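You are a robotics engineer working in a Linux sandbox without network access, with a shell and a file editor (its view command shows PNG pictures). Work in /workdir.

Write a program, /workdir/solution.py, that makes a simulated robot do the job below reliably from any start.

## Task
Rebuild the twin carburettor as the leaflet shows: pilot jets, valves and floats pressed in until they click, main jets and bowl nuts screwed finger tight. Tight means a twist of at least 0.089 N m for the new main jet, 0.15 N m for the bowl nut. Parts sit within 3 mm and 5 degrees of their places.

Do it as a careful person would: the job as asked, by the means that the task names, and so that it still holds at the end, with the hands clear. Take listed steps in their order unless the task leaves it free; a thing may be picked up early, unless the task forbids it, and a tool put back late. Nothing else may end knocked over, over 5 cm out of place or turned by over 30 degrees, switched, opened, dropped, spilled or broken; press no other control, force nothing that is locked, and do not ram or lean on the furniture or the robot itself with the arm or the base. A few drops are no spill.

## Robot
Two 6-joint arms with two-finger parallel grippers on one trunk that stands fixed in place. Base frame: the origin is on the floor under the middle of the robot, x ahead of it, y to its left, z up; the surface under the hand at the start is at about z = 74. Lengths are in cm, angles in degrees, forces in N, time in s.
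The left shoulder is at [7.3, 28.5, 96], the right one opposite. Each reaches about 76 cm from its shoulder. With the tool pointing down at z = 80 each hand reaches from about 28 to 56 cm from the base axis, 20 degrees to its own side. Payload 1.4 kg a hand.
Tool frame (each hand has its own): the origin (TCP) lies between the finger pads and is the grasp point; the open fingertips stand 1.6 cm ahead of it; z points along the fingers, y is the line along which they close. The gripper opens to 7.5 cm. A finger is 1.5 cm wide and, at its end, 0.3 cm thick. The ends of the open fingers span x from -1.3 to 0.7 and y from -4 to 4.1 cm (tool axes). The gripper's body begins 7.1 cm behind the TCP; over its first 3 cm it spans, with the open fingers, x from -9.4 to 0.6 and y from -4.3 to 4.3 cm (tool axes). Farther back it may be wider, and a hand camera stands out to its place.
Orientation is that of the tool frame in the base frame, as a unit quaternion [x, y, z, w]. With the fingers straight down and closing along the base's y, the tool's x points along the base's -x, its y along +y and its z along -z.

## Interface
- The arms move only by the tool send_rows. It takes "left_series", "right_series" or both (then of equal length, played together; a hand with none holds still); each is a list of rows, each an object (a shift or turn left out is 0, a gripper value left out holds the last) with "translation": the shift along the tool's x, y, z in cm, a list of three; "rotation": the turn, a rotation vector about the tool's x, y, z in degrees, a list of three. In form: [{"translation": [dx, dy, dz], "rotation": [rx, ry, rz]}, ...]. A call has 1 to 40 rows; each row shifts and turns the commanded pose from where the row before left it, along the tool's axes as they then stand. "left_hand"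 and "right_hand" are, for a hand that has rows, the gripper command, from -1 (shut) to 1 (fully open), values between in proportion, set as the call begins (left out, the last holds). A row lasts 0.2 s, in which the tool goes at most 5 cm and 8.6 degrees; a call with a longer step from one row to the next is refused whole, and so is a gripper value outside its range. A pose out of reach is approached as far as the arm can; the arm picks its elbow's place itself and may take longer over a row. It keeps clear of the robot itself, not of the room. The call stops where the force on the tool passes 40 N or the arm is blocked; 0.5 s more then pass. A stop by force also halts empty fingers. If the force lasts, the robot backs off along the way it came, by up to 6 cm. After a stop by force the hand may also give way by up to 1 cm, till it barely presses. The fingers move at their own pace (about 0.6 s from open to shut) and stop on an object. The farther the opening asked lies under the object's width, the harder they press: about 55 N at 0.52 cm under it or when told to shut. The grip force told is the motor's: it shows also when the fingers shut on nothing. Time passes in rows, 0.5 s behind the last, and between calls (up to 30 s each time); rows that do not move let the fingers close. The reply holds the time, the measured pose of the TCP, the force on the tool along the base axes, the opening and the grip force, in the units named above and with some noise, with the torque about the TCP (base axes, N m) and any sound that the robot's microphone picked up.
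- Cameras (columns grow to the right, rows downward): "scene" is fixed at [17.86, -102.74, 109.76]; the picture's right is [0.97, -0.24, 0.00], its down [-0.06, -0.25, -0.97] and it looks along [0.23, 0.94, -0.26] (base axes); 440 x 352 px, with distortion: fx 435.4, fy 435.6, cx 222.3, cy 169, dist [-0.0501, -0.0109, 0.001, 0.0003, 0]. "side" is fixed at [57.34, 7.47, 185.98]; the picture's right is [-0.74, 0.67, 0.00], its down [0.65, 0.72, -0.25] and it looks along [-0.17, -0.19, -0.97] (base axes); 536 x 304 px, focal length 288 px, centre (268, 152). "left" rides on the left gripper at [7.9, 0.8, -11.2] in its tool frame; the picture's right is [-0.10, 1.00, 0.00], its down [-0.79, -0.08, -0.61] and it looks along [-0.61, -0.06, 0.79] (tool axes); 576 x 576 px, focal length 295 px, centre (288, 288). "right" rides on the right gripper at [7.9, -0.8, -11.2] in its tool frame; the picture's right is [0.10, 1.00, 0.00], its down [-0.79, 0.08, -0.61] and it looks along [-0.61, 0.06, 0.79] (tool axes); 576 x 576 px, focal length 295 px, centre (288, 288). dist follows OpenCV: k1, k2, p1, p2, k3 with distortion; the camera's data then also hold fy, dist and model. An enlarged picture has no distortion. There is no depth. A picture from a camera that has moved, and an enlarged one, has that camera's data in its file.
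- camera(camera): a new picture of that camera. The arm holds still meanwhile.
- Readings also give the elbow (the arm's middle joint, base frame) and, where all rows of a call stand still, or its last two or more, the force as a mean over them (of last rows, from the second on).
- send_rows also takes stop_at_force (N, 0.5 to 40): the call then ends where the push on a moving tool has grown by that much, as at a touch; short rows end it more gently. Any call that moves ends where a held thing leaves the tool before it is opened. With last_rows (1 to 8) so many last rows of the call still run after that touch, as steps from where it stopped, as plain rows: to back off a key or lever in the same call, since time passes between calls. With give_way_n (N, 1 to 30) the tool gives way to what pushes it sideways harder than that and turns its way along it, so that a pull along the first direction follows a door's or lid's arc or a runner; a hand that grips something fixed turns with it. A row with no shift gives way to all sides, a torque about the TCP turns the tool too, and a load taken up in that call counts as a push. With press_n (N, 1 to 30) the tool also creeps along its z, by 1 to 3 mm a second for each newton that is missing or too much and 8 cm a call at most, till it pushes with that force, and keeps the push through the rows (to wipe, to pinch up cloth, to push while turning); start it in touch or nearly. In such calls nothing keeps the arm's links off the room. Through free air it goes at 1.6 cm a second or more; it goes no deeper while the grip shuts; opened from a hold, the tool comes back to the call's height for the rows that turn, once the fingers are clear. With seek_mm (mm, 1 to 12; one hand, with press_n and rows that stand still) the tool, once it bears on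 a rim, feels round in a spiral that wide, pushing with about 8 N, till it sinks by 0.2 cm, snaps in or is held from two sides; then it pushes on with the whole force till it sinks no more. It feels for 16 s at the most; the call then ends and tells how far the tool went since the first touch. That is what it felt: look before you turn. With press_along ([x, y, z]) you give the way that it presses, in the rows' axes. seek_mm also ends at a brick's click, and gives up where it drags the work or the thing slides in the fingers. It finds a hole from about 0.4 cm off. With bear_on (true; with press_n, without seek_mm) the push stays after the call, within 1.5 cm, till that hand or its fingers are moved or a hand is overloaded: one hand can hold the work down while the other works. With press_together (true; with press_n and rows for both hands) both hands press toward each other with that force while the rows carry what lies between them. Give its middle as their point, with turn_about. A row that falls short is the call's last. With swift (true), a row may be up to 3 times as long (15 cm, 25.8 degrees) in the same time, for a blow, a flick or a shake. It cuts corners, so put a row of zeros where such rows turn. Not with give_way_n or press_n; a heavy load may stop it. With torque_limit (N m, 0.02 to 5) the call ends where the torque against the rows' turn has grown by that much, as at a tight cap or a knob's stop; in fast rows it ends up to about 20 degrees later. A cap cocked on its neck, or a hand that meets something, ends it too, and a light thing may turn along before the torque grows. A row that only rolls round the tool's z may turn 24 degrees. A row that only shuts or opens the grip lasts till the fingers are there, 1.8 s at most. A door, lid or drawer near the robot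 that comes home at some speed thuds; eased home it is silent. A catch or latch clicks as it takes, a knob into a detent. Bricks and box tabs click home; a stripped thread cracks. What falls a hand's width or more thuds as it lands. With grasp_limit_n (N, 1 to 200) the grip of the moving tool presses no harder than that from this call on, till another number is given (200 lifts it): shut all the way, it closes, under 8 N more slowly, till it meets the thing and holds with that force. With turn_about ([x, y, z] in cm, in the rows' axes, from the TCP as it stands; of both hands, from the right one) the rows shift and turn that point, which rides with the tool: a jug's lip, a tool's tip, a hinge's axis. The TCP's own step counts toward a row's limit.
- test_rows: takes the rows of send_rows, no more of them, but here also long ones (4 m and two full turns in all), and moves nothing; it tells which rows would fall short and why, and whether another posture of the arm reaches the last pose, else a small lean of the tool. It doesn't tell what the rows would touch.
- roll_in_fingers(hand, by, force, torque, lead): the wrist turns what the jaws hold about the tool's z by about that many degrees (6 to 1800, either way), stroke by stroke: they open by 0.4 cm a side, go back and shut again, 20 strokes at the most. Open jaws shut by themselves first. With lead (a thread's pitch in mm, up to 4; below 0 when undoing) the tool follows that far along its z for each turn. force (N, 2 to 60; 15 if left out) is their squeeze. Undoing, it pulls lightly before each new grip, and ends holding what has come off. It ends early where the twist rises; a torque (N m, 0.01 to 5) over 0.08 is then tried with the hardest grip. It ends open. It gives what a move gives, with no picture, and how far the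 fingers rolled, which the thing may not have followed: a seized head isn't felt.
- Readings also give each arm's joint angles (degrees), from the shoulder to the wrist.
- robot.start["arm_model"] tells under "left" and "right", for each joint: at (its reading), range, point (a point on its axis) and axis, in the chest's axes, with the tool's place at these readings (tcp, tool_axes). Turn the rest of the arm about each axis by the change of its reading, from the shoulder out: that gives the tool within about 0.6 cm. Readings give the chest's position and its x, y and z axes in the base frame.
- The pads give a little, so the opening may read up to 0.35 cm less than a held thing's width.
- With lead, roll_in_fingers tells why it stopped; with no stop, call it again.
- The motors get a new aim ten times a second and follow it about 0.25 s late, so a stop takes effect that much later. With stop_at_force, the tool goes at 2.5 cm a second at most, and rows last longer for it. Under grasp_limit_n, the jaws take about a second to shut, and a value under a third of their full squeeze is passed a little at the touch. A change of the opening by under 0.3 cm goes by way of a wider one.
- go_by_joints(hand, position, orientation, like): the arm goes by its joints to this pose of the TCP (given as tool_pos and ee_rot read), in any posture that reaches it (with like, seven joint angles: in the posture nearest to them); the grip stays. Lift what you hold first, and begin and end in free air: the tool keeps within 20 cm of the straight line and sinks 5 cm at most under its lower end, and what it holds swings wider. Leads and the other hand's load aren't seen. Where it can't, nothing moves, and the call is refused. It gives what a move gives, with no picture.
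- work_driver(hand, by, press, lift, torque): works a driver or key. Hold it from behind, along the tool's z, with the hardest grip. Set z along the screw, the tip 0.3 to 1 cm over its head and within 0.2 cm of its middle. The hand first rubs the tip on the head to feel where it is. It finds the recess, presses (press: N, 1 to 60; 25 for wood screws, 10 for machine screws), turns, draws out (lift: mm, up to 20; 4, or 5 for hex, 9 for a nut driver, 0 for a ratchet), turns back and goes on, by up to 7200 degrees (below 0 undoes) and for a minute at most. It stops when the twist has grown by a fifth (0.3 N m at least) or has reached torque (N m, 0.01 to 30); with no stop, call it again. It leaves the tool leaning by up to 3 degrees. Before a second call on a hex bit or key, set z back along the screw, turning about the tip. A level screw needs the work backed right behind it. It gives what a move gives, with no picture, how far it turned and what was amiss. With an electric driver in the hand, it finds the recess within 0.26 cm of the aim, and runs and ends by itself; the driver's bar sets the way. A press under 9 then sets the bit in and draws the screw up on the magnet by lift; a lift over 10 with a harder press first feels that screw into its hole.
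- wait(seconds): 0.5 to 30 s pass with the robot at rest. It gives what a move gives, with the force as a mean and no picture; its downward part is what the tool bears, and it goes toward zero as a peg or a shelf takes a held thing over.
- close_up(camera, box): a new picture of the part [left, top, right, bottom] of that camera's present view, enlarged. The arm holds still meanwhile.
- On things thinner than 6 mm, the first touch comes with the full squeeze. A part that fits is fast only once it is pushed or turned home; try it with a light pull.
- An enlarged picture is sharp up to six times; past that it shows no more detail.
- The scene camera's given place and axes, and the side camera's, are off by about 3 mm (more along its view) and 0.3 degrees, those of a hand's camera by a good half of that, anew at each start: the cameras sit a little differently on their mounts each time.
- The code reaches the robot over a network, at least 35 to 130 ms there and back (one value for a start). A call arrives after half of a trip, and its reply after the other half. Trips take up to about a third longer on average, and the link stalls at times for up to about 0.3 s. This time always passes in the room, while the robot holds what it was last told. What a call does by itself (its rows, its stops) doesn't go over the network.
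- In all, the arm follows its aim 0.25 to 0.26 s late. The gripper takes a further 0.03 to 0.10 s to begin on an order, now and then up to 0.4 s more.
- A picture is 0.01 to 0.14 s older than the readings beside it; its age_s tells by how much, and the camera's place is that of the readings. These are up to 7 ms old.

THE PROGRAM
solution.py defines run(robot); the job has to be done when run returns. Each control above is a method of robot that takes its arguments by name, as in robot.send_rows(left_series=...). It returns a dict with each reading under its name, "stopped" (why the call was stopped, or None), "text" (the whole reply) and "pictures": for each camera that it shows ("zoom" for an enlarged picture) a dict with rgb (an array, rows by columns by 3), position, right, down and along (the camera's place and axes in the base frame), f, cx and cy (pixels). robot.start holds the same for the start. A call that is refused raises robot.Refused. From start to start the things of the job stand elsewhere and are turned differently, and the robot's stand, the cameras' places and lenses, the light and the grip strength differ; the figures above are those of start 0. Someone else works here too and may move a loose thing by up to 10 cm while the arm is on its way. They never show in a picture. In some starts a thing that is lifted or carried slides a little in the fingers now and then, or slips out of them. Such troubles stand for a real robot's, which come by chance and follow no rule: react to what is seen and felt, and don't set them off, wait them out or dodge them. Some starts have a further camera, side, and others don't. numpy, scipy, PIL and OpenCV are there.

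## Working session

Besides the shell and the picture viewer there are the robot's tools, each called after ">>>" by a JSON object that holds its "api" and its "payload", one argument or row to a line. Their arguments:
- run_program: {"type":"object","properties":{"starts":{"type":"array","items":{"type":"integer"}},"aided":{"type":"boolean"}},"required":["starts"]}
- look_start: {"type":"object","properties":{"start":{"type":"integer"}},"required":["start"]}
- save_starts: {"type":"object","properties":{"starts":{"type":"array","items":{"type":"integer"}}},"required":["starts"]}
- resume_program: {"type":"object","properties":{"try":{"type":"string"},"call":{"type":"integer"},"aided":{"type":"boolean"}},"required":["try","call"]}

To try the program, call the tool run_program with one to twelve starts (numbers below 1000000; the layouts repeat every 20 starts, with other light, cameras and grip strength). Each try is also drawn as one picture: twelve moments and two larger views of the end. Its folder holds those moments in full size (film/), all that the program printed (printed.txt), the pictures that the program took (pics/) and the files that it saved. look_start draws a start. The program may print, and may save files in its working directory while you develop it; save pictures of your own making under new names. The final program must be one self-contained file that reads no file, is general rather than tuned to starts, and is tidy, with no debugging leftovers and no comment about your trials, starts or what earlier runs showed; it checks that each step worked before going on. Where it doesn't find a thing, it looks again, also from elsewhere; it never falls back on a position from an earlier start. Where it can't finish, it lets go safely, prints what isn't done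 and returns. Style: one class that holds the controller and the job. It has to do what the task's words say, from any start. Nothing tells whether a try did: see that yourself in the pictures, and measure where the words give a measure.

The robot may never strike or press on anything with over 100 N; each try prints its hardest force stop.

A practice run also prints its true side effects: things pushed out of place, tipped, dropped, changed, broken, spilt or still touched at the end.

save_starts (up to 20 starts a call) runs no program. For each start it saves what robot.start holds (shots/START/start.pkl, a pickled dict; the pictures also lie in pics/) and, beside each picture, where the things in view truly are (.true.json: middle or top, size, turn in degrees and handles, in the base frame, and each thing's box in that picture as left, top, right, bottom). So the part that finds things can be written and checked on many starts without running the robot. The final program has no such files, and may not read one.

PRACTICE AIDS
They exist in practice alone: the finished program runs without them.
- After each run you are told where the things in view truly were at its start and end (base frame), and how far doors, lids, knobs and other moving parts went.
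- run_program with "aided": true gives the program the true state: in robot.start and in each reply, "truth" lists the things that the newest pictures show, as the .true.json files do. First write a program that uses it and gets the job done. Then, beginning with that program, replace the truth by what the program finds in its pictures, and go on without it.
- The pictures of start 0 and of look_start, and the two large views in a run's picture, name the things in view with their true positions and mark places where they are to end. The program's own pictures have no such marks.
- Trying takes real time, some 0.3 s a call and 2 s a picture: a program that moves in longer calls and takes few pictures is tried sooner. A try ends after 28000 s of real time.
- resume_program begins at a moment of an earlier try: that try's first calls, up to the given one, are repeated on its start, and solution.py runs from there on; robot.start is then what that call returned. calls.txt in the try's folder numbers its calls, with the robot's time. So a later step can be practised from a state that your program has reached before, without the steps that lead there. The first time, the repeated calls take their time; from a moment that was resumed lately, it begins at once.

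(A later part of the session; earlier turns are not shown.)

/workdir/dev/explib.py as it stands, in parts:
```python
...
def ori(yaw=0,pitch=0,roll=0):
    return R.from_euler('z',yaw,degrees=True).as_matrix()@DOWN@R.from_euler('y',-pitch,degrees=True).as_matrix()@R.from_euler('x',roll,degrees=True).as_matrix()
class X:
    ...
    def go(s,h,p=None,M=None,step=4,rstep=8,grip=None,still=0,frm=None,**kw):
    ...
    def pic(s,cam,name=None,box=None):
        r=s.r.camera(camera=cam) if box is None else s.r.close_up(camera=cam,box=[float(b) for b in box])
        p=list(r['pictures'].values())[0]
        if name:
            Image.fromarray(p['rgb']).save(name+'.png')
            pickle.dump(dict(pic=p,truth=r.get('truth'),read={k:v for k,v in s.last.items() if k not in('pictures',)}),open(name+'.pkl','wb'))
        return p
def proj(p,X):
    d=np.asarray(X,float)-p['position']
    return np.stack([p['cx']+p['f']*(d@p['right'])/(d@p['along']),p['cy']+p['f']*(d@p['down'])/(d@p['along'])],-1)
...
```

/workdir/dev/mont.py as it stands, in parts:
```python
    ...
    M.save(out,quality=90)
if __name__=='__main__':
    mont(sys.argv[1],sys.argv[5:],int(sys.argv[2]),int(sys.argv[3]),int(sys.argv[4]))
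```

```bash
cd /workdir; cat >> dev/explib.py <<'E'
def rz(a): c,s=np.cos(a),np.sin(a); return np.array([[c,-s,0],[s,c,0],[0,0,1]])
def ry(a): c,s=np.cos(a),np.sin(a); return np.array([[c,0,s],[0,1,0],[-s,0,c]])
def rx(a): c,s=np.cos(a),np.sin(a); return np.array([[1,0,0],[0,c,-s],[0,s,c]])
BASE={'left':np.array([6,30,96.]),'right':np.array([6,-30,96.])}
TOOL=np.array([[0,0,1],[0,1,0],[-1,0,0.]])
def canon(h,j):
    s=-1 if h=='left' else 1
    return np.radians([s*j[0],j[1],j[3]-90,j[4],-s*(j[5]-90),s*j[6]])
def fk(h,q,full=False):
    p=BASE[h].copy();P=[p];M=rz(q[0]);A=[M[:,2]]
    p=p+M@[2,0,0];P.append(p);M=M@ry(q[1]);A.append(M[:,1])
    p=p+M@[0,0,26.4];P.append(p);M=M@ry(q[2]);A.append(M[:,1])
    p=p+M@[24.5,0,6];P.append(p);M=M@ry(q[3]);A.append(M[:,1])
    p=p+M@[7.4,0,0];P.append(p);M=M@rz(q[4]);A.append(M[:,2])
    P.append(p);M=M@rx(q[5]);A.append(M[:,0])
    p=p+M@[16.635,0,-4.4]
    return (p,M@TOOL,np.array(P),np.array(A)) if full else (p,M@TOOL)
LIM=np.radians([[-148,148],[-88,118],[-74,85],[-88,88],[-88,88],[-118,118]])
def ik(h,p,M):
    W=p+M@[-4.4,0,-16.635]-BASE[h]
    q1=np.arctan2(W[1],W[0]);N=rz(-q1)@M@TOOL.T
    q5=np.arcsin(np.clip(N[1,0],-1,1));ph=np.arctan2(-N[2,0],N[0,0]);q6=np.arctan2(-N[1,2],N[1,1])
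    r=np.hypot(W[0],W[1])-2-7.4*np.cos(ph);z=W[2]+7.4*np.sin(ph)
    L1,L2=26.4,np.hypot(24.5,6);c=(r*r+z*z-L1*L1-L2*L2)/(2*L1*L2)
    if abs(c)>1: return None
    e=np.arccos(c);q2=np.arctan2(r,z)-np.arctan2(L2*np.sin(e),L1+L2*np.cos(e));q3=e-np.arctan2(24.5,6)
    return np.array([q1,q2,q3,ph-q2-q3,q5,q6])
def margin(h,p,M):
    q=ik(h,np.array(p,float),M)
    return -99 if q is None else np.degrees(min((q-LIM[:,0]).min(),(LIM[:,1]-q).min()))
E
python3 - <<'E'
import sys;sys.path.insert(0,'dev')
from explib import *
import glob
for f in ['runs/004_start0/leaf.pkl','runs/004_start0/a.pkl','runs/004_start0/leaf2.pkl']:
    d=pickle.load(open(f,'rb'))['read']
    for h in('left','right'):
        q=canon(h,d[h+'_joint angles']);p,M=fk(h,q);N=R.from_quat(d[h+'_ee_rot']).as_matrix()
        print(p-d[h+'_tool_pos'],R.from_matrix(M@N.T).as_rotvec(degrees=True),np.degrees(ik(h,d[h+'_tool_pos'],N)-q))
for z in (76,80,86,90,95):
    for pit in (-30,-15,0,10,20,30,40,60,90):
        rs=[r for r in np.arange(0,80,.5) if margin('right',[6+r,-30,z],ori(0,pit))>2]
        print(z,pit,rs[0] if rs else None,rs[-1] if rs else None,end=' | ')
    print()
E
cat dev/explib.py > solution.py; cat >> solution.py <<'E'
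def run(robot):
    x=X(robot)
    T=robot.start['truth']; C=np.array(T[0]['centre'])
    rng=np.random.default_rng(1)
    x.go('left',[22,38,99])
    for h,sg in(('right',-1),('left',1)):
        n=0
        while n<45:
            p=np.array([rng.uniform(22,C[0]+3),rng.uniform(0,42)*sg+C[1],rng.uniform(84,100)])
            if np.hypot(*(p-C)[:2])<24: p[2]=rng.uniform(93,101)
            b=p-BASE[h];a=np.degrees(np.arctan2(b[1],b[0]))
            M=R.from_euler('z',a,degrees=True).as_matrix()@R.from_euler('yx',[-rng.uniform(-15,35),rng.uniform(-15,15)],degrees=True).as_matrix()@ori(rng.uniform(-70,70))
            if margin(h,p,M)<5 or np.hypot(*b[:2])<20: continue
            p0,M0=x.cmd[h]
            if np.linalg.norm(p-p0)>22: continue
            x.go(h,p,M,still=2); x.pic(h,f'{h}{n:02d}'); n+=1
        x.go(h,[26,sg*35,99],ori(0,0))
        x.go(h,[20,sg*48,99],ori(sg*40,0))
E
```

```text
[0.02 0.   0.01] [0.02 0.01 0.  ] [-0.   -0.05  0.06 -0.02 -0.02  0.  ]
[ 0.04 -0.04 -0.02] [-0.13 -0.1  -0.1 ] [ 0.02 -0.01 -0.1   0.14  0.17  0.09]
[-0.02  0.01 -0.02] [0.02 0.11 0.  ] [-0.   -0.05 -0.01 -0.04 -0.02  0.  ]
[-0.03  0.01 -0.02] [-0.02 -0.05 -0.09] [-0.02  0.09 -0.17  0.12  0.02 -0.11]
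[0.02 0.01 0.01] [0.02 0.01 0.  ] [-0.02 -0.05  0.06 -0.02 -0.02 -0.02]
[-0.01  0.02 -0.  ] [0.04 0.09 0.1 ] [ 0.02 -0.01  0.07 -0.12 -0.15 -0.04]
76 -30 0.0 35.0 | 76 -15 1.0 42.5 | 76 0 6.5 49.0 | 76 10 10.5 53.0 | 76 20 15.0 57.5 | 76 30 19.5 61.5 | 76 40 23.5 65.5 | 76 60 32.0 72.0 | 76 90 59.0 75.0 | 
80 -30 0.0 33.5 | 80 -15 0.0 41.5 | 80 0 2.5 48.5 | 80 10 6.0 52.5 | 80 20 11.0 57.0 | 80 30 16.5 61.0 | 80 40 22.0 65.0 | 80 60 30.0 72.0 | 80 90 57.5 76.0 | 
86 -30 0.0 29.5 | 86 -15 0.0 38.5 | 86 0 0.0 46.5 | 86 10 0.0 51.0 | 86 20 2.0 55.5 | 86 30 6.5 60.0 | 86 40 11.5 64.0 | 86 60 28.0 71.5 | 86 90 53.0 77.0 | 
90 -30 0.0 25.0 | 90 -15 0.0 35.5 | 90 0 0.0 44.5 | 90 10 1.5 50.0 | 90 20 2.5 54.0 | 90 30 5.0 58.5 | 90 40 9.5 63.0 | 90 60 18.5 71.0 | 90 90 48.0 77.5 | 
95 -30 8.5 11.5 | 95 -15 4.5 28.5 | 95 0 4.0 41.0 | 95 10 4.0 47.0 | 95 20 4.0 52.0 | 95 30 5.0 56.5 | 95 40 7.5 61.5 | 95 60 16.0 70.0 | 95 90 35.0 77.5 | 
```

>>> {"api": "run_program", "payload": {
  "starts": [0,13],
  "aided": true
}}

```text
start 0: the program ran to its end; ended at 274 s after 185 calls; force stops 0; side effects: none; picture: runs/005_start0/film.png
truly, at the start (base frame, cm): twin carburettor middle [48.5, -12.5, 80.2], turned -84.0 degrees; emulsion tube middle [34.5, -1.5, 75.6], turned 40.0 degrees; bowl gasket middle [52.8, 9.0, 75.9], turned -90.0 degrees; carburettor bowl middle [52.8, 19.0, 76.5], turned -90.0 degrees; emulsion tube middle [42.3, -45.9, 76.4], turned -88.0 degrees; bowl gasket middle [51.5, -41.1, 75.9], turned -89.0 degrees; carburettor bowl middle [51.3, -31.1, 76.5], turned -89.0 degrees; new main jet middle [37.2, 16.2, 77.5], turned -90.0 degrees; new pilot jet middle [44.2, 25.9, 75.1], turned 86.0 degrees; float valve middle [33.0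, 2.1, 74.9], turned -16.0 degrees; carburettor float middle [53.0, 32.1, 75.2], turned 165.0 degrees; bowl nut middle [31.1, 23.2, 75.9], turned -47.0 degrees; new main jet middle [35.7, -34.2, 77.5], turned -89.0 degrees; new pilot jet middle [32.8, -49.2, 75.1], turned 151.0 degrees; float valve middle [31.0, -31.7, 74.9], turned -65.0 degrees; carburettor float middle [33.9, -10.6, 75.2], turned -166.0 degrees
truly, at the end (base frame, cm): twin carburettor middle [48.5, -12.5, 80.2], turned -84.0 degrees; emulsion tube middle [34.5, -1.5, 75.6], turned 40.0 degrees; bowl gasket middle [52.8, 9.0, 75.9], turned -90.0 degrees; carburettor bowl middle [52.8, 19.0, 76.5], turned -90.0 degrees; emulsion tube middle [42.3, -45.9, 76.4], turned -88.0 degrees; bowl gasket middle [51.5, -41.1, 75.9], turned -89.0 degrees; carburettor bowl middle [51.3, -31.1, 76.5], turned -89.0 degrees; new main jet middle [37.2, 16.2, 77.5], turned -90.0 degrees; new pilot jet middle [44.2, 25.9, 75.1], turned 86.0 degrees; float valve middle [33.0, 2.1, 74.9], turned -16.0 degrees; carburettor float middle [53.0, 32.1, 75.2], turned 165.0 degrees; bowl nut middle [31.1, 23.2, 75.9], turned -47.0 degrees; new main jet middle [35.7, -34.2, 77.5], turned -89.0 degrees; new pilot jet middle [32.8, -49.2, 75.1], turned 151.0 degrees; float valve middle [31.0, -31.7, 74.9], turned -65.0 degrees; carburettor float middle [33.9, -10.6, 75.2], turned -166.0 degrees
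7, 63.0, 104.0, -34.4]
left cmd [26.04  4.74 92.31] err [ 0.08  0.04 -0.12] rot [ 0.17  0.28 -0.09] F [-0.1, -1.5, -0.5] T [-0.02, 0.01, 0.03] op 7.51 0.2 None [48.2, 17.9, 0.0, 96.6, 62.1, 89.2, 21.1]
left cmd [36.31  6.33 93.53] err [-0.19 -0.11 -0.06] rot [-0.1   0.04 -0.  ] F [0.4, -0.5, 0.1] T [0.02, 0.01, -0.01] op 7.51 0.0 None [39.6, 14.9, 0.0, 98.1, 47.9, 102.5, 38.3]
left cmd [41.26  4.75 97.26] err [-0.08  0.09 -0.13] rot [-0.01  0.21  0.34] F [0.1, -1.0, 0.1] T [-0.02, 0.0, 0.02] op 7.51 0.1 None [45.1, 13.3, 0.0, 98.9, 35.4, 104.1, -46.4]
left cmd [28.72 -4.12 95.74] err [ 0.16 -0.01 -0.1 ] rot [ 0.12  0.25 -0.1 ] F [-0.7, -0.8, 0.1] T [0.01, 0.02, 0.0] op 7.51 0.1 None [50.9, 8.4, 0.0, 105.9, 33.8, 88.6, 50.3]
left cmd [22.78 -6.14 84.46] err [ 0.19 -0.09  0.19] rot [-0.41 -0.15  0.57] F [-0.5, -0.2, 1.1] T [0.01, 0.04, 0.03] op 7.51 0.1 None [62.2, 19.5, 0.0, 115.7, 16.2, 84.5, 3.4]
left cmd [25.16  7.23 85.41] err [ 0.07 -0.14 -0.07] rot [ 0.13 -0.15 -0.33] F [-0.4, -0.6, 0.4] T [0.0, 0.01, 0.01] op 7.51 0.1 None [40.6, 9.5, 0.0, 125.2, 33.4, 82.7, 39.4]
left cmd [22.77 -6.62 88.74] err [ 0.01  0.07 -0.  ] rot [-0.64  0.09  0.53] F [-0.7, 1.2, -0.8] T [-0.01, 0.02, -0.02] op 7.51 0.1 None [67.2, 37.9, 0.0, 74.7, 65.0, 87.9, -25.8]
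left cmd [31.46  6.91 89.63] err [-0.04 -0.15 -0.24] rot [-0.33  0.23  0.17] F [0.2, -0.7, -0.6] T [-0.03, 0.04, -0.01] op 7.51 0.0 None [54.4, 6.2, 0.0, 122.6, 30.4, 102.1, -59.0]
left cmd [26.78 -8.22 95.85] err [ 0.19  0.02 -0.17] rot [0.02 0.03 0.16] F [-0.3, 0.4, -0.6] T [0.0, 0.01, -0.01] op 7.51 0.1 None [59.0, 21.4, 0.0, 85.5, 50.3, 95.5, 48.8]
left cmd [25.02  2.5  87.43] err [-0.06 -0.1  -0.08] rot [-0.42 -0.16 -0.27] F [0.4, 0.4, 0.5] T [0.0, 0.01, -0.01] op 7.51 0.2 None [52.5, 31.8, 0.0, 89.2, 69.9, 97.4, 62.9]
left cmd [36.6   0.99 96.96] err [-0.09  0.01 -0.35] rot [0.48 0.28 0.16] F [-0.6, 0.3, 0.1] T [0.02, 0.03, 0.04] op 7.51 0.0 None [41.3, 25.0, 0.0, 76.9, 60.4, 91.9, 30.5]
left cmd [28.61  7.16 84.04] err [-0.04 -0.08  0.11] rot [-0.21  0.22  0.06] F [1.2, 0.3, 0.1] T [-0.02, -0.01, -0.03] op 7.51 0.2 None [45.0, 8.4, 0.0, 129.2, 22.7, 99.9, 46.4]
left cmd [26. 35. 99.] err [-0.45  0.12 -0.25] rot [-0.23 -0.34  0.34] F [-0.3, -0.6, -0.6] T [-0.02, -0.02, 0.01] op 7.51 0.0 None [-12.3, -6.1, 0.0, 108.6, 77.3, 89.7, -12.0]
left cmd [20. 48. 99.] err [-0.28 -0.09 -0.22] rot [-0.11 -0.04 -0.01] F [-0.1, -1.0, 0.4] T [-0.01, 0.02, 0.01] op 7.51 0.1 None [-50.6, -0.7, 0.0, 103.5, 77.2, 89.9, -10.5]

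start 13: the program ran to its end; ended at 264 s after 185 calls; force stops 0; side effects: none; picture: runs/005_start13/film.png
truly, at the start (base frame, cm): twin carburettor middle [42.2, -0.8, 80.2], turned -88.0 degrees; emulsion tube middle [29.6, 22.8, 76.4], turned 140.0 degrees; bowl gasket middle [42.8, 19.0, 75.9], turned -90.0 degrees; carburettor bowl middle [43.6, 35.1, 76.4], turned -167.0 degrees; emulsion tube middle [27.9, -40.3, 75.6], turned -113.0 degrees; bowl gasket middle [41.1, -30.3, 75.9], turned -85.0 degrees; carburettor bowl middle [40.2, -20.3, 76.5], turned -85.0 degrees; new main jet middle [27.2, 26.2, 77.5], turned -90.0 degrees; new pilot jet middle [24.7, 12.4, 75.1], turned -112.0 degrees; float valve middle [36.5, 34.9, 74.9], turned -167.0 degrees; carburettor float middle [26.7, 40.4, 75.2], turned -96.0 degrees; bowl nut middle [27.6, 6.4, 75.9], turned -72.0 degrees; new main jet middle [25.0, -24.5, 77.5], turned -85.0 degrees; new pilot jet middle [35.5, -39.1, 75.1], turned 143.0 degrees; float valve middle [30.7, -29.6, 75.7], turned -83.0 degrees; carburettor float middle [25.7, -0.1, 75.2], turned 107.0 degrees
truly, at the end (base frame, cm): twin carburettor middle [42.2, -0.8, 80.2], turned -88.0 degrees; emulsion tube middle [29.6, 22.8, 76.4], turned 140.0 degrees; bowl gasket middle [42.8, 19.0, 75.9], turned -90.0 degrees; carburettor bowl middle [43.6, 35.1, 76.4], turned -167.0 degrees; emulsion tube middle [27.9, -40.3, 75.6], turned -113.0 degrees; bowl gasket middle [41.1, -30.3, 75.9], turned -85.0 degrees; carburettor bowl middle [40.2, -20.3, 76.5], turned -85.0 degrees; new main jet middle [27.2, 26.2, 77.5], turned -90.0 degrees; float valve middle [36.5, 34.9, 74.9], turned -167.0 degrees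; carburettor float middle [26.7, 40.4, 75.2], turned -96.0 degrees; bowl nut middle [27.6, 6.4, 75.9], turned -72.0 degrees; new main jet middle [25.0, -24.5, 77.5], turned -85.0 degrees; new pilot jet middle [35.5, -39.1, 75.1], turned 143.0 degrees; float valve middle [30.7, -29.6, 75.7], turned -83.0 degrees; carburettor float middle [25.7, -0.1, 75.2], turned 107.0 degrees; bowl nut middle [26.6, -7.2, 75.9], turned -114.0 degrees
06.4, 15.9]
left cmd [41.88 12.45 96.9 ] err [-0.04 -0.01 -0.06] rot [ 0.19 -0.21 -0.03] F [-0.9, 0.2, -0.3] T [-0.01, -0.01, -0.01] op 7.52 0.1 None [28.5, 28.4, 0.0, 70.9, 71.9, 104.4, 35.5]
left cmd [32.67 22.7  89.09] err [ 0.09 -0.01 -0.07] rot [ 0.32  0.46 -0.25] F [0.4, 0.1, -0.3] T [0.0, 0.01, 0.0] op 7.52 0.1 None [3.2, -16.5, 0.0, 146.1, 17.9, 80.5, 45.3]
left cmd [37.22 37.68 89.67] err [-0.12 -0.13  0.1 ] rot [ 0.26 -0.04  0.23] F [-0.2, -0.2, -0.7] T [-0.03, 0.01, 0.01] op 7.52 0.2 None [-20.9, 15.1, 0.0, 106.5, 52.9, 85.7, 39.3]
left cmd [44.11 33.83 91.22] err [-0.08 -0.   -0.24] rot [-0.17  0.31  0.26] F [0.2, -0.4, -0.4] T [0.01, -0.01, -0.01] op 7.52 0.1 None [-2.8, 12.2, 0.0, 108.6, 33.3, 97.5, 2.5]
left cmd [34.63 14.89 94.05] err [ 0.01  0.26 -0.01] rot [ 0.11  0.04 -0.02] F [-0.6, -0.2, -0.1] T [0.01, 0.02, -0.03] op 7.52 0.2 None [19.7, 13.6, 0.0, 98.5, 64.7, 87.6, 55.4]
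left cmd [41.22 26.94 90.53] err [-0.17  0.03 -0.18] rot [0.3  0.62 0.16] F [0.1, -0.1, -0.6] T [0.01, -0.01, 0.04] op 7.52 0.0 None [11.9, 6.8, 0.0, 117.1, 32.7, 95.9, -35.5]
left cmd [34.56 16.83 93.51] err [-0.09 -0.07 -0.1 ] rot [0.08 0.08 0.01] F [0.3, 1.5, 0.2] T [-0.04, -0.01, -0.01] op 7.52 0.1 None [36.8, 10.6, 0.0, 105.4, 56.6, 104.7, -31.5]
left cmd [25.18 16.44 92.31] err [-0.01  0.02  0.05] rot [ 0.53  0.39 -0.12] F [0.2, -0.8, -0.5] T [0.0, 0.01, -0.01] op 7.52 0.0 None [31.1, -0.7, 0.0, 117.9, 59.6, 89.4, 20.3]
left cmd [33.25 18.03 93.53] err [-0.26 -0.18 -0.18] rot [ 0.4   0.57 -0.22] F [-0.4, -0.8, 0.1] T [0.02, 0.02, -0.01] op 7.52 0.1 None [26.1, -3.3, 0.0, 118.4, 46.6, 102.8, 38.8]
left cmd [22.5   0.84 97.59] err [ 0.09  0.01 -0.01] rot [ 0.19 -0.13  0.32] F [-0.5, 1.1, 0.3] T [0.01, -0.02, -0.01] op 7.52 0.0 None [59.9, 5.1, 0.0, 99.8, 59.5, 100.9, 52.3]
left cmd [36.31  7.34 97.62] err [ 0.   -0.06  0.04] rot [ 0.08 -0.17  0.11] F [0.2, -0.3, 0.1] T [0.02, -0.01, -0.04] op 7.52 0.1 None [31.8, 15.4, 0.0, 88.2, 59.0, 86.1, 30.3]
left cmd [32.96 13.57 97.53] err [-0.12 -0.04 -0.12] rot [ 0.51  0.7  -0.05] F [0.4, 0.0, 0.5] T [0.01, 0.01, -0.03] op 7.52 0.0 None [31.4, -11.5, 0.0, 119.6, 42.2, 101.1, 49.5]
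left cmd [26. 35. 99.] err [-0.06 -0.25  0.13] rot [0.23 0.23 0.11] F [-0.3, -0.4, -1.6] T [0.02, 0.0, 0.01] op 7.52 0.0 None [-10.9, -5.1, 0.0, 106.9, 78.4, 90.2, -10.8]
left cmd [20. 48. 99.] err [-0.2  -0.18  0.23] rot [-0.01  0.36 -0.01] F [-0.5, -1.9, -0.4] T [0.02, 0.01, 0.04] op 7.52 0.0 None [-50.1, -0.6, 0.0, 102.4, 78.4, 90.3, -10.1]
```

```bash
cd /workdir; ls -la --time-style=full-iso runs/ solution.py
```

```text
-rw-r--r-- 1 agent agent 5015 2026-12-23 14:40:44.228979886 +0000 solution.py

runs/:
total 28
drwxr-xr-x 7 agent agent 4096 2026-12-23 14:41:08.620642113 +0000 .
drwxr-xr-x 7 agent agent 4096 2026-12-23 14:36:29.065499689 +0000 ..
drwxr-xr-x 4 agent agent 4096 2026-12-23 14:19:25.544587151 +0000 002_start0
drwxr-xr-x 4 agent agent 4096 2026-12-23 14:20:20.960589489 +0000 003_start0
drwxr-xr-x 4 agent agent 4096 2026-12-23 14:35:38.716628198 +0000 004_start0
drwxr-xr-x 4 agent agent 4096 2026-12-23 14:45:26.024652970 +0000 005_start0
drwxr-xr-x 4 agent agent 4096 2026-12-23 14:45:18.044652633 +0000 005_start13
```

```bash
cd /workdir
cat > dev/sfm.py <<'E'
import sys,glob,cv2;sys.path.insert(0,'dev')
from explib import *
import scipy.sparse as sp, scipy.sparse.linalg as spl
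def load(d,pat='*[0-9][0-9].pkl'):
    V=[]
    for f in sorted(glob.glob(d+'/'+pat)):
        v=pickle.load(open(f,'rb'));v['h']='left' if 'left' in f.split('/')[-1] else 'right';v['name']=f
        p=v['pic'];v['R']=R.from_matrix(np.c_[p['right'],p['down'],p['along']]).as_matrix();v['t']=np.array(p['position']);V.append(v)
    return V
def tracks(V):
    sift=cv2.SIFT_create(2500,contrastThreshold=0.012)
    mask={}
    for h in('left','right'):
        g=np.array([v['pic']['rgb'].max(2) for v in V if v['h']==h])
        m=(np.percentile(g,40,axis=0)<70).astype(np.uint8);m[:230]=0
        m=cv2.dilate(m,np.ones((21,21),np.uint8));m[380:,100:480]=1;mask[h]=1-m
    for v in V:
        k,d=sift.detectAndCompute(cv2.cvtColor(v['pic']['rgb'],cv2.COLOR_RGB2GRAY),mask[v['h']])
        v['uv']=np.array([a.pt for a in k])+0.25;v['d']=np.sqrt(d/d.sum(1,keepdims=True))
        v['n']=(v['uv']-288)/v['pic']['f']
    par={}
    def find(a):
        while par.setdefault(a,a)!=a: par[a]=par[par[a]];a=par[a]
        return a
    for i,a in enumerate(V):
        for j in range(i):
            b=V[j]
            if np.linalg.norm(a['t']-b['t'])>30: continue
            S=a['d']@b['d'].T;k=S.argmax(1);s1=S.max(1);back=S.argmax(0);S[np.arange(len(k)),k]=0;s2=S.max(1)
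            ok=np.nonzero(((1-s1)<0.55*(1-s2))&(back[k]==np.arange(len(k))))[0]
            if len(ok)<25: continue
            E,inl=cv2.findEssentialMat(a['n'][ok],b['n'][k[ok]],np.eye(3),cv2.RANSAC,0.999,1/294.)
            if inl is None or inl.sum()<20: continue
            for m in ok[inl.ravel()>0]: par[find((i,m))]=find((j,k[m]))
    T={}
    for a in list(par): T.setdefault(find(a),[]).append(a)
    T=[t for t in T.values() if len(t)>=4 and len({a[0] for a in t})==len(t)]
    ci=np.array([a[0] for t in T for a in t]);pi=np.array([n for n,t in enumerate(T) for a in t]);uv=np.array([V[a[0]]['n'][a[1]] for t in T for a in t])
    return ci,pi,uv
def skew(v):
    S=np.zeros(v.shape[:-1]+(3,3));S[...,0,1]=-v[...,2];S[...,0,2]=v[...,1];S[...,1,2]=-v[...,0];return S-S.swapaxes(-1,-2)
def ba(V,ci,pi,uv,intr=True):
    Rm=np.array([v['R'] for v in V]);t=np.array([v['t'] for v in V]);t0=t.copy();nc=len(V);n=pi.max()+1
    d=np.einsum('nij,nj->ni',Rm[ci],np.c_[uv,np.ones(len(uv))]);d/=np.linalg.norm(d,axis=1,keepdims=True)
    s=np.clip((74-t[ci,2])/np.minimum(d[:,2],-1e-3),10,120);X=np.zeros((n,3));np.add.at(X,pi,t[ci]+d*s[:,None]);X/=np.bincount(pi)[:,None]
    K=np.zeros(4)
    for it in range(40):
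        D=X[pi]-t[ci];c=np.einsum('nji,nj->ni',Rm[ci],D);c[:,2]=np.maximum(c[:,2],2);u=c[:,:2]/c[:,2:];r2=(u*u).sum(1,keepdims=True)
        e=(u*(1+K[0]+K[1]*r2)+K[2:]-uv)*294.6;en=np.linalg.norm(e,axis=1)
        sc=max(0.5,20*0.7**it);w=1/np.sqrt(1+(en/sc)**2)
        Jc=np.zeros((len(c),2,3));Jc[:,0,0]=Jc[:,1,1]=1/c[:,2];Jc[:,:,2]=-u/c[:,2:];Jx=Jc@Rm[ci].transpose(0,2,1)*294.6*w[:,None,None]
        Jk=np.stack([u,u*r2,np.tile([1,0],(len(u),1)),np.tile([0,1],(len(u),1))],-1)*294.6*w[:,None,None]*(it>20)*intr
        Jp=np.concatenate([-Jx,Jx@skew(D),Jk],2);rows=np.arange(2*len(c)).reshape(-1,2,1)
        cols=np.c_[ci[:,None]*6+np.arange(6),np.tile(6*nc+np.arange(4),(len(c),1))][:,None,:]
        A=sp.csr_matrix((Jp.ravel(),(np.broadcast_to(rows,Jp.shape).ravel(),np.broadcast_to(cols,Jp.shape).ravel())),shape=(2*len(c),6*nc+4))
        B=sp.csr_matrix((Jx.ravel(),(np.broadcast_to(rows,Jx.shape).ravel(),np.broadcast_to((pi[:,None]*3+np.arange(3))[:,None,:],Jx.shape).ravel())))
        H=np.zeros((n,3,3));np.add.at(H,pi,Jx.transpose(0,2,1)@Jx);H+=np.eye(3)*max(1e-4,0.3*.6**it);Hi=sp.bsr_matrix((np.linalg.inv(H),np.arange(n),np.arange(n+1))).tocsr()
        r=(e*w[:,None]).ravel();W=A.T@B;S=(A.T@A-W@Hi@W.T).toarray();g=A.T@r-W@(Hi@(B.T@r))
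        pw=np.r_[np.tile([1,1,1,0,0,0],nc),0,0,0,0]*0.3;S+=np.diag(pw+1e-3);g+=pw*np.r_[np.c_[t-t0,t*0].ravel(),0,0,0,0]
        dc=-np.linalg.solve(S,g);X-=(Hi@(B.T@r+W.T@dc)).reshape(-1,3);K+=dc[-4:];dc=dc[:-4].reshape(-1,6);t=t+dc[:,:3];Rm=R.from_rotvec(dc[:,3:]).as_matrix()@Rm
    print('median px',np.median(en),'K',K*[1,1,294,294],K[:2]*100,'obs',len(en),'min per cam',np.bincount(ci).min())
    return Rm,t,X,np.bincount(ci,en<1)
if __name__=='__main__':
    d=sys.argv[1];V=load(d);ci,pi,uv=tracks(V);pickle.dump((ci,pi,uv),open(d+'/tr.p','wb'))
    Rm,t,X,cnt=ba(V,ci,pi,uv);pickle.dump((Rm,t,X,cnt),open(d+'/ba.p','wb'))
E
time (OMP_NUM_THREADS=1 OPENBLAS_NUM_THREADS=1 python3 dev/sfm.py runs/005_start0 & OMP_NUM_THREADS=1 OPENBLAS_NUM_THREADS=1 python3 dev/sfm.py runs/005_start13; wait)
```

```text
median px 0.2752946291748035 K [ 0.    0.   -0.02  0.02] [0.05 0.01] obs 34799 min per cam 147
median px 0.29419317766438513 K [ 0.   -0.   -0.02  0.04] [ 0.03 -0.  ] obs 34599 min per cam 145
real	1m22.385s
user	2m25.786s
sys	0m3.135s
```

```bash
cd /workdir; cat > dev/kinfit.py <<'E'
import sys;sys.path.insert(0,'dev')
from sfm import *
from scipy.optimize import least_squares
d=sys.argv[1];V=load(d);Rm,t,X,cnt=pickle.load(open(d+'/ba.p','rb'))
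# nominal mount
mount={}
for h in('left','right'):
    L=[]
    for v in V:
        if v['h']==h:
            M=R.from_quat(v['read'][h+'_ee_rot']).as_matrix();p=np.array(v['read'][h+'_tool_pos'])
            L.append(np.r_[M.T@(v['t']-p),R.from_matrix(M.T@v['R']).as_rotvec(degrees=True)])
    L=np.array(L);print(h,np.round(np.median(L,0),4).tolist(),L.std(0));m=np.median(L,0);mount[h]=(m[:3],R.from_rotvec(m[3:],degrees=True).as_matrix())
def grav(h,q):
    p,M,P,A=fk(h,q,True)
    ms=[(1,1.47,(P[1]+P[2])/2),(2,0.98,(P[2]+P[3])/2),(3,0.47,P[3]+(P[4]-P[3])*.75),(4,0.4,P[4]+M[:,2]*3.5),(5,0.7,P[4]+M[:,2]*8+M[:,0]*2)]
    return np.array([sum(A[j]@np.cross(c-P[j],[0,0,-9.81*m])/100 for k,m,c in ms if k>=j) for j in range(6)])
for i,v in enumerate(V):
    h=v['h'];M=v['R']@mount[h][1].T;v['q']=ik(h,v['t']-M@mount[h][0],M);v['g']=grav(h,v['q'])
    v['dq']=np.sign(v['q']-V[i-1]['q']) if V[i-1]['h']==h else np.zeros(6)
def fit(feat,nf,label):
    def res(x):
        G=R.from_rotvec(x[:3]).as_matrix();out=[]
        for i,v in enumerate(V):
            y=x[7:].reshape(2,-1)[int(v['h']=='right')];h=v['h']
            q=v['q']+np.radians((y[6:].reshape(nf,6)*feat(v)).sum(0))
            p,M=fk(h,q);c=p+M@(mount[h][0]+y[:3]);N=M@R.from_rotvec(y[3:6],degrees=True).as_matrix()@mount[h][1]
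            out.append(np.r_[(G@(t[i]-[35,0,95])*(1+x[6])+[35,0,95]+x[3:6]-c)*10,R.from_matrix(G@Rm[i]@N.T).as_rotvec(degrees=True)*5])
        y=x[7:].reshape(2,-1)
        return np.r_[np.ravel(out),y[:,:6].ravel()*1,y[:,6:].ravel()*.03]
    s=least_squares(res,np.zeros(7+2*(6+6*nf)),loss='soft_l1');e=s.fun[:6*len(V)].reshape(-1,6)
    print(label,'mm',e[:,:3].std(0),'deg',e[:,3:].std(0)/5,'scale',s.x[6]);print(s.x[7:].reshape(2,-1,6).transpose(1,0,2).reshape(-1,12))
    x=s.x;Y=(X-[35,0,95])@R.from_rotvec(x[:3]).as_matrix().T*(1+x[6])+[35,0,95]+x[3:6];k=(abs(Y[:,2]-74)<1.5)&(Y[:,0]<65)&(abs(Y[:,1])<60)
    pl=least_squares(lambda a:np.c_[Y[k,:2]-[40,0],np.ones(k.sum())]@a-Y[k,2],[0,0,74],loss='cauchy',f_scale=.05).x;print('  plane',np.degrees(pl[:2]),pl[2])
    return s
if __name__=='__main__':
  fit(lambda v:np.ones((1,6)),1,'off')
  fit(lambda v:np.array([np.ones(6),v['g']]),2,'off+g')
  fit(lambda v:np.array([np.ones(6),v['g'],v['dq']]),3,'off+g+dir')
  fit(lambda v:np.array([np.ones(6),v['g'],np.tanh(v['g']/.1)]),3,'off+g+tanh')
  fit(lambda v:np.array([np.ones(6),v['g'],v['q']]),3,'off+g+q')
E
export OMP_NUM_THREADS=1 OPENBLAS_NUM_THREADS=1; python3 dev/kinfit.py runs/005_start0 > /tmp/a & python3 dev/kinfit.py runs/005_start13 > /tmp/b; wait; cat /tmp/a /tmp/b
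```

```text
left [7.8748, 0.793, -11.301, -28.4199, -31.3293, 91.7926] [0.02 0.03 0.02 0.06 0.05 0.05]
right [7.8868, -0.7401, -11.2365, -30.581, -27.7134, 81.116] [0.04 0.03 0.02 0.06 0.06 0.05]
off mm [0.8  0.64 0.47] deg [0.14 0.16 0.12] scale 0.001518838613845337
[[-0.05 -0.03 -0.04  0.09 -0.02  0.01  0.11 -0.07 -0.3  -0.05 -0.13  0.01]
 [-0.36  0.71 -0.33 -1.27  1.41  5.16  1.54  0.47 -0.02 -1.85 -3.21  0.53]]
  plane [-0.6   0.09] 73.50432064984065
off+g mm [0.74 0.63 0.44] deg [0.06 0.07 0.12] scale 0.0015836778817382047
[[-0.03 -0.03  0.08  0.1   0.12  0.01  0.13 -0.07 -0.17 -0.09 -0.04  0.01]
 [-0.41  0.46 -0.38 -1.49  1.42  5.17  1.51  0.02  0.43 -2.03 -3.24  0.56]
 [-0.    0.02  0.03  0.38  1.17  0.35  0.    0.05 -0.05  0.45  1.1  -0.11]]
  plane [-0.65  0.08] 73.35057993098246
off+g+dir mm [0.65 0.52 0.47] deg [0.06 0.07 0.06] scale 0.0012867400558888343
[[-0.04 -0.04  0.05  0.11  0.12  0.01  0.15 -0.08 -0.17 -0.08 -0.05  0.02]
 [-0.41  0.51 -0.5  -1.49  1.42  5.19  1.5   0.09  0.49 -2.02 -3.21  0.57]
 [ 0.    0.03  0.04  0.35  1.18 -0.22  0.    0.05 -0.08  0.46  0.87  0.43]
 [-0.11 -0.01  0.02 -0.   -0.02 -0.02 -0.09 -0.    0.04  0.02 -0.03 -0.01]]
  plane [-0.68  0.11] 73.34932038477928
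off+g+tanh mm [0.74 0.62 0.43] deg [0.06 0.07 0.12] scale 0.0016037985332910743
[[-0.03 -0.03  0.08  0.1   0.12  0.01  0.13 -0.07 -0.17 -0.09 -0.04  0.01]
 [-0.41  0.24 -0.19 -1.52  1.41  5.18  1.51  0.01  0.22 -2.05 -3.24  0.56]
 [-0.    0.02  0.03  0.25  1.08 12.72  0.    0.05 -0.05  0.35  0.49 -8.85]
 [-0.    0.24 -0.19  0.08  0.02 -1.35  0.    0.01  0.22  0.06  0.11  0.93]]
  plane [-0.66  0.09] 73.3391334896296
off+g+q mm [0.38 0.53 0.36] deg [0.05 0.08 0.11] scale 0.005187865764161893
[[ 0.04 -0.03  0.1   0.14  0.36  0.01  0.17 -0.07 -0.07 -0.1   0.01  0.01]
 [-0.32  0.01 -1.12 -2.37  1.41  5.26  1.34  0.21 -1.04 -2.19 -3.22  0.38]
 [-0.    0.09  0.09  0.7   3.21 -0.99 -0.    0.03  0.12  0.46  1.35  0.35]
 [-0.03  0.28  0.86  0.82  1.34 -0.06 -0.01  0.62  0.63  0.36  0.11  0.04]]
  plane [-0.63  0.07] 73.21687713569744
left [7.8748, 0.795, -11.3101, -28.3978, -31.3413, 91.7729] [0.03 0.02 0.02 0.05 0.06 0.07]
right [7.8874, -0.7259, -11.2384, -30.5394, -27.6725, 81.096] [0.04 0.02 0.02 0.06 0.06 0.05]
off mm [0.43 0.48 0.39] deg [0.11 0.17 0.13] scale 0.014143333257295323
[[ 0.18 -0.01 -0.22 -0.2  -0.15  0.01  0.04 -0.05 -0.13 -0.    0.11  0.01]
 [ 0.87  0.57  0.46  1.92 -1.31  5.33  1.3   0.55 -0.05  0.84 -1.82  0.41]]
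  plane [-0.67 -0.03] 73.71926944314079
off+g mm [0.37 0.45 0.32] deg [0.04 0.07 0.12] scale 0.01398343573548185
[[ 0.19 -0.01 -0.1  -0.19 -0.04  0.01  0.06 -0.04 -0.01 -0.    0.18  0.01]
 [ 0.84  0.29  0.58  1.84 -1.32  5.32  1.29  0.27  0.15  0.73 -1.76  0.44]
 [-0.    0.04 -0.01  0.49  1.17  0.37  0.    0.04 -0.02  0.42  0.99  0.63]]
  plane [-0.84 -0.02] 73.52865568089003
off+g+dir mm [0.31 0.31 0.31] deg [0.04 0.07 0.06] scale 0.013689393224939974
[[ 0.18 -0.01 -0.15 -0.19 -0.04  0.01  0.07 -0.05 -0.04 -0.    0.18  0.01]
 [ 0.86  0.3   0.63  1.8  -1.32  5.3   1.31  0.38  0.07  0.75 -1.76  0.43]
 [ 0.    0.04 -0.02  0.48  1.23 -0.91  0.    0.04 -0.02  0.4   0.95  0.27]
 [-0.09 -0.02 -0.    0.01  0.   -0.04 -0.11 -0.01 -0.01 -0.01 -0.01 -0.01]]
  plane [-0.85 -0.02] 73.56644678159374
off+g+tanh mm [0.36 0.44 0.32] deg [0.04 0.05 0.12] scale 0.013925564279959468
[[ 0.19 -0.01 -0.1  -0.19 -0.04  0.01  0.06 -0.04 -0.   -0.01  0.19  0.01]
 [ 0.83  0.16  0.29  1.8  -1.32  5.32  1.29  0.13  0.05  0.7  -1.77  0.44]
 [ 0.    0.04 -0.01  0.3   1.07  4.57  0.    0.04 -0.    0.25  1.17 -7.7 ]
 [-0.    0.16  0.29  0.11  0.02 -0.45  0.    0.13  0.05  0.1  -0.02  0.86]]
  plane [-0.84 -0.02] 73.51985337680647
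off+g+q mm [0.3  0.45 0.26] deg [0.05 0.07 0.11] scale 0.014778937596247151
[[ 0.21 -0.01 -0.06 -0.18  0.01  0.01  0.05 -0.05  0.05 -0.01  0.08  0.01]
 [ 0.89  0.38  0.11  1.61 -1.32  5.35  1.29  0.31 -0.31  0.74 -1.75  0.39]
 [-0.    0.03  0.03  0.6   1.51  0.08 -0.    0.04  0.03  0.43  0.23  1.74]
 [-0.01  0.33  0.29  0.29  0.22 -0.02 -0.1   0.17  0.25  0.17 -0.55  0.1 ]]
  plane [-0.85 -0.02] 73.49355627794094
```

>>> {"api": "run_program", "payload": {
  "starts": [0]
}}

```text
start 0: the program ran to its end; ended at 71 s after 85 calls; force stops 0; side effects: none; picture: runs/006_start0/film.png
truly, at the start (base frame, cm): twin carburettor middle [48.5, -12.5, 80.2], turned -84.0 degrees; emulsion tube middle [34.5, -1.5, 75.6], turned 40.0 degrees; bowl gasket middle [52.8, 9.0, 75.9], turned -90.0 degrees; carburettor bowl middle [52.8, 19.0, 76.5], turned -90.0 degrees; emulsion tube middle [42.3, -45.9, 76.4], turned -88.0 degrees; bowl gasket middle [51.5, -41.1, 75.9], turned -89.0 degrees; carburettor bowl middle [51.3, -31.1, 76.5], turned -89.0 degrees; new main jet middle [37.2, 16.2, 77.5], turned -90.0 degrees; new pilot jet middle [44.2, 25.9, 75.1], turned 86.0 degrees; float valve middle [33.0, 2.1, 74.9], turned -16.0 degrees; carburettor float middle [53.0, 32.1, 75.2], turned 165.0 degrees; bowl nut middle [31.1, 23.2, 75.9], turned -47.0 degrees; new main jet middle [35.7, -34.2, 77.5], turned -89.0 degrees; new pilot jet middle [32.8, -49.2, 75.1], turned 151.0 degrees; float valve middle [31.0, -31.7, 74.9], turned -65.0 degrees; carburettor float middle [33.9, -10.6, 75.2], turned -166.0 degrees
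truly, at the end (base frame, cm): twin carburettor middle [48.5, -12.5, 80.2], turned -84.0 degrees; emulsion tube middle [34.5, -1.5, 75.6], turned 40.0 degrees; bowl gasket middle [52.8, 9.0, 75.9], turned -90.0 degrees; carburettor bowl middle [52.8, 19.0, 76.5], turned -90.0 degrees; emulsion tube middle [42.3, -45.9, 76.4], turned -88.0 degrees; bowl gasket middle [51.5, -41.1, 75.9], turned -89.0 degrees; carburettor bowl middle [51.3, -31.1, 76.5], turned -89.0 degrees; new main jet middle [37.2, 16.2, 77.5], turned -90.0 degrees; new pilot jet middle [44.2, 25.9, 75.1], turned 86.0 degrees; float valve middle [33.0, 2.1, 74.9], turned -16.0 degrees; carburettor float middle [53.0, 32.1, 75.2], turned 165.0 degrees; bowl nut middle [31.1, 23.2, 75.9], turned -47.0 degrees; new main jet middle [35.7, -34.2, 77.5], turned -89.0 degrees; new pilot jet middle [32.8, -49.2, 75.1], turned 151.0 degrees; float valve middle [31.0, -31.7, 74.9], turned -65.0 degrees; carburettor float middle [33.9, -10.6, 75.2], turned -166.0 degrees
```

```bash
cd /workdir; head -1 runs/006_start0/log.txt; cat > /tmp/fr.py <<'E'
import sys;sys.path.insert(0,'dev')
from explib import *
L=pickle.load(open(sys.argv[1],'rb'))
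mt=np.array([7.8874,-0.73,-11.238]);mR=R.from_rotvec([-30.56,-27.69,81.106],degrees=True).as_matrix()
for tag,cmd,p,rd,t in L:
    Rc=R.from_matrix(np.c_[p['right'],p['down'],p['along']]).as_matrix();M=Rc@mR.T;pos=p['position']-M@mt
    q=ik('right',pos,M);qc=ik('right',*cmd)
    print(f'{tag:10s}',np.degrees(q-qc),(pos-cmd[0])*10,np.round((pos-rd['right_tool_pos'])*10,1),rd['right_contact_force'],rd['clock'],round(t-L[0][4]))
E
python3 /tmp/fr.py runs/006_start0/fr.p
```

```text
2 /workdir/runs/006_start0
arrive     [ 0.03 -0.19  0.17  0.    0.09  0.08] [-0.76  0.25  0.64] [0.2 0.8 0.4] [-3.3, -1.8, 0.1] 4.6 0
wait       [ 0.04 -0.2   0.18 -0.02  0.09  0.09] [-0.7   0.37  0.68] [0.4 0.2 0.1] [-0.8, -0.9, -1.6] 8.4 2
stair1     [-0.04  0.47 -0.28  0.04 -0.32  0.04] [ 1.14 -0.8  -2.12] [ 0.3 -0.2 -0.1] [2.4, 1.2, 1.0] 10.1 4
stair2     [-0.05  0.82 -0.87  0.61 -0.39  0.01] [ 1.22 -1.1  -1.97] [ 0.3  0.2 -0.1] [0.0, 0.6, 0.1] 11.7 5
stair2.1   [-0.02  0.4  -0.33  0.12 -0.31  0.05] [ 1.04 -0.62 -1.44] [-0.1  0.3  0. ] [3.8, 0.5, 0.5] 12.8 7
stair2.2   [ 0.02  0.5  -0.21  0.14 -0.42  0.12] [ 0.43 -0.87 -2.63] [ 0.2 -0.  -0.4] [0.6, 0.1, -0.9] 13.8 8
stair2.3   [ 0.03  0.6  -0.36  0.27 -0.52  0.13] [ 0.55 -1.03 -2.68] [ 0.3  0.  -0.1] [0.3, -0.1, 0.2] 14.8 9
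stair2.35  [-0.07  0.32 -0.1   0.05  0.07  0.11] [ 0.17 -0.19 -1.78] [-0.1  0.1  0.1] [0.4, 1.1, -0.2] 15.8 11
stair2.4   [-0.01  0.49 -0.3   0.16 -0.01  0.15] [ 0.34  0.18 -2.04] [0.3 0.3 0.1] [-0.2, -0.1, 1.0] 16.9 12
stair2.2   [ 0.12  0.2   0.25 -0.36 -0.05  0.34] [-0.07  1.01 -2.46] [ 0.1  0.3 -0.1] [1.2, -0.2, 0.1] 17.9 13
stair2.0   [ 0.14  0.06  0.3  -0.34  0.19 -0.09] [-0.58  1.37 -1.71] [ 0.2  0.2 -0.1] [0.4, 0.0, -0.9] 18.9 14
stair1.8   [ 0.21  0.05 -0.22  0.22  0.11  0.02] [-0.8   1.64  0.63] [0.1 0.1 0.1] [-0.6, -0.4, -0.9] 20.1 16
stair1.6   [ 0.23  0.07 -0.09  0.    0.05  0.02] [-0.48  1.8  -0.08] [ 0.4 -1.1 -0.6] [-2.5, -1.2, -0.5] 21.1 17
stair1.4   [ 0.2  -0.18  0.21 -0.27  0.31 -0.03] [-0.64  2.23  0.39] [-0.2  0.6 -0.1] [-0.8, -1.0, 0.8] 22.1 18
stair1.2   [ 0.23 -0.33  0.27 -0.21  0.36 -0.03] [-1.17  2.38  1.19] [-0.   0.2  0. ] [-1.2, 0.3, -0.2] 23.1 20
stair1     [ 0.17 -0.51  0.45 -0.43  0.39 -0.12] [-0.76  2.12  1.58] [0.1 0.3 0.2] [-0.1, 0.5, 0.5] 24.1 21
stair0.9   [ 0.2  -0.5   0.58 -0.56  0.27  0.17] [-0.74  2.21  0.91] [-0.2  0.2 -0.4] [2.0, 1.0, 1.5] 25.2 23
stair0.8   [ 0.16 -0.47  0.44 -0.45  0.24  0.12] [-0.45  1.93  1.36] [ 0.3 -0.2 -0.3] [-1.0, 0.1, 0.5] 26.2 24
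stair0.75  [ 0.15 -0.51  0.52 -0.58  0.29  0.11] [-0.28  2.04  1.23] [ 0.3 -0.2 -0.2] [-0.1, -0.2, -0.1] 27.2 26
stair0.7   [ 0.2  -0.56  0.57 -0.63  0.34  0.16] [-0.47  2.54  1.36] [ 0.4 -0.2 -0.2] [1.0, 0.1, 0.3] 28.3 27
stair0     [ 0.12 -0.25  0.39 -0.22  0.22  0.19] [-1.14  1.33  0.11] [ 0.3 -0.3  0.1] [-2.8, -0.3, -0.5] 29.7 29
wait       [ 0.12 -0.26  0.4  -0.24  0.22  0.19] [-1.1   1.32  0.14] [ 0.3 -0.2 -0.2] [-1.3, -0.6, 0.1] 33.5 32
z2         [ 0.01  0.    0.22 -0.19  0.22  0.04] [-0.35  0.67 -0.97] [0.1 0.1 0.1] [-1.3, 0.0, 0.1] 35.9 34
z1.5       [0.02 0.03 0.   0.06 0.23 0.04] [-0.55  0.67 -0.16] [ 0. -0.  0.] [0.0, 0.3, -0.4] 37.1 36
z1         [ 0.02  0.07 -0.15  0.04  0.23  0.05] [0.06 0.95 0.13] [-0.  0.  0.] [0.2, -0.7, -0.5] 38.3 37
z0.5       [ 0.06  0.12 -0.21  0.04  0.23  0.06] [0.17 1.28 0.05] [ 0.1  0.1 -0.2] [0.2, 0.1, 0.9] 39.6 38
z0         [ 0.05 -0.01 -0.16  0.11  0.24  0.06] [-0.22  1.1   0.75] [-0.  -0.1 -0. ] [0.0, -0.9, 0.3] 40.8 40
z-0.5      [ 0.04  0.18 -0.88  0.44  0.22  0.05] [1.32 1.61 2.47] [ 0.1  0.2 -0.1] [-0.8, 0.4, -0.5] 42.0 41
z-1        [ 0.01  0.09 -0.66  0.36  0.22  0.06] [0.99 1.22 2.22] [ 0.3  0.  -0.1] [0.8, 0.0, 0.3] 43.2 42
z-2        [ 0.06  0.11 -0.85  0.53  0.21  0.04] [1.06 1.61 2.91] [0.2 0.  0.4] [0.2, -0.7, 0.9] 44.8 44
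z-1        [ 0.04  0.27  0.13 -0.2   0.21  0.04] [-0.34  0.89 -2.43] [-0.  -0.  -0.1] [0.2, -0.7, 1.5] 46.4 46
z-2        [ 0.03  0.02 -0.1   0.02  0.23  0.04] [-0.    0.98  0.27] [-0.   0.1 -0. ] [0.8, 0.0, 0.1] 48.1 48
z0         [ 0.12  0.39 -0.2   0.17  0.03  0.04] [-0.53  0.87 -1.85] [ 0.4 -0.3  0.5] [-2.0, -1.1, -0.3] 50.5 49
z-2        [ 0.08 -0.02 -0.25  0.1   0.06  0.05] [0.37 1.02 1.16] [-0.2  0.8 -0.2] [0.7, 0.8, 1.9] 52.9 52
pre        [-0.04 -0.36  0.53 -0.58 -0.1   0.32] [ 0.68 -0.07  0.17] [ 0.4  0.  -0.1] [-1.3, -0.5, 0.1] 54.5 53
dither     [-0.02  0.23 -0.49  0.24  0.07 -0.09] [0.72 0.32 0.45] [ 0.3 -0.1 -0.1] [-0.1, 0.0, 0.2] 57.6 56
pre        [-0.2   0.49 -0.12  0.27  0.2  -0.34] [-0.55 -1.44 -2.71] [-0.3 -0.  -0.3] [-1.6, -1.0, -0.1] 59.0 57
dither     [-0.06  0.05  0.18 -0.35 -0.   -0.2 ] [ 0.79 -0.32 -1.19] [-0.   0.1 -0.2] [0.5, 0.3, -0.2] 62.0 60
pre        [ 0.15 -0.37  0.49 -0.49 -0.16  0.33] [-0.01  0.92  0.42] [0.2 0.4 0.1] [-1.4, 0.3, -1.0] 63.6 61
dither     [ 0.09  0.2  -0.06  0.04 -0.01  0.05] [-0.27  0.63 -1.16] [0.2 0.3 0.1] [-0.7, -0.3, -1.0] 66.7 64
pre        [-0.05  0.35  0.2  -0.41  0.16 -0.16] [ 0.45  0.15 -3.23] [-0.3  0.   0.1] [0.9, 0.9, 0.1] 68.2 65
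dither     [-0.01  0.1   0.21 -0.21  0.04 -0.04] [-0.18 -0.04 -1.54] [0.  0.6 0.2] [0.2, -0.8, 0.4] 71.2 68
```

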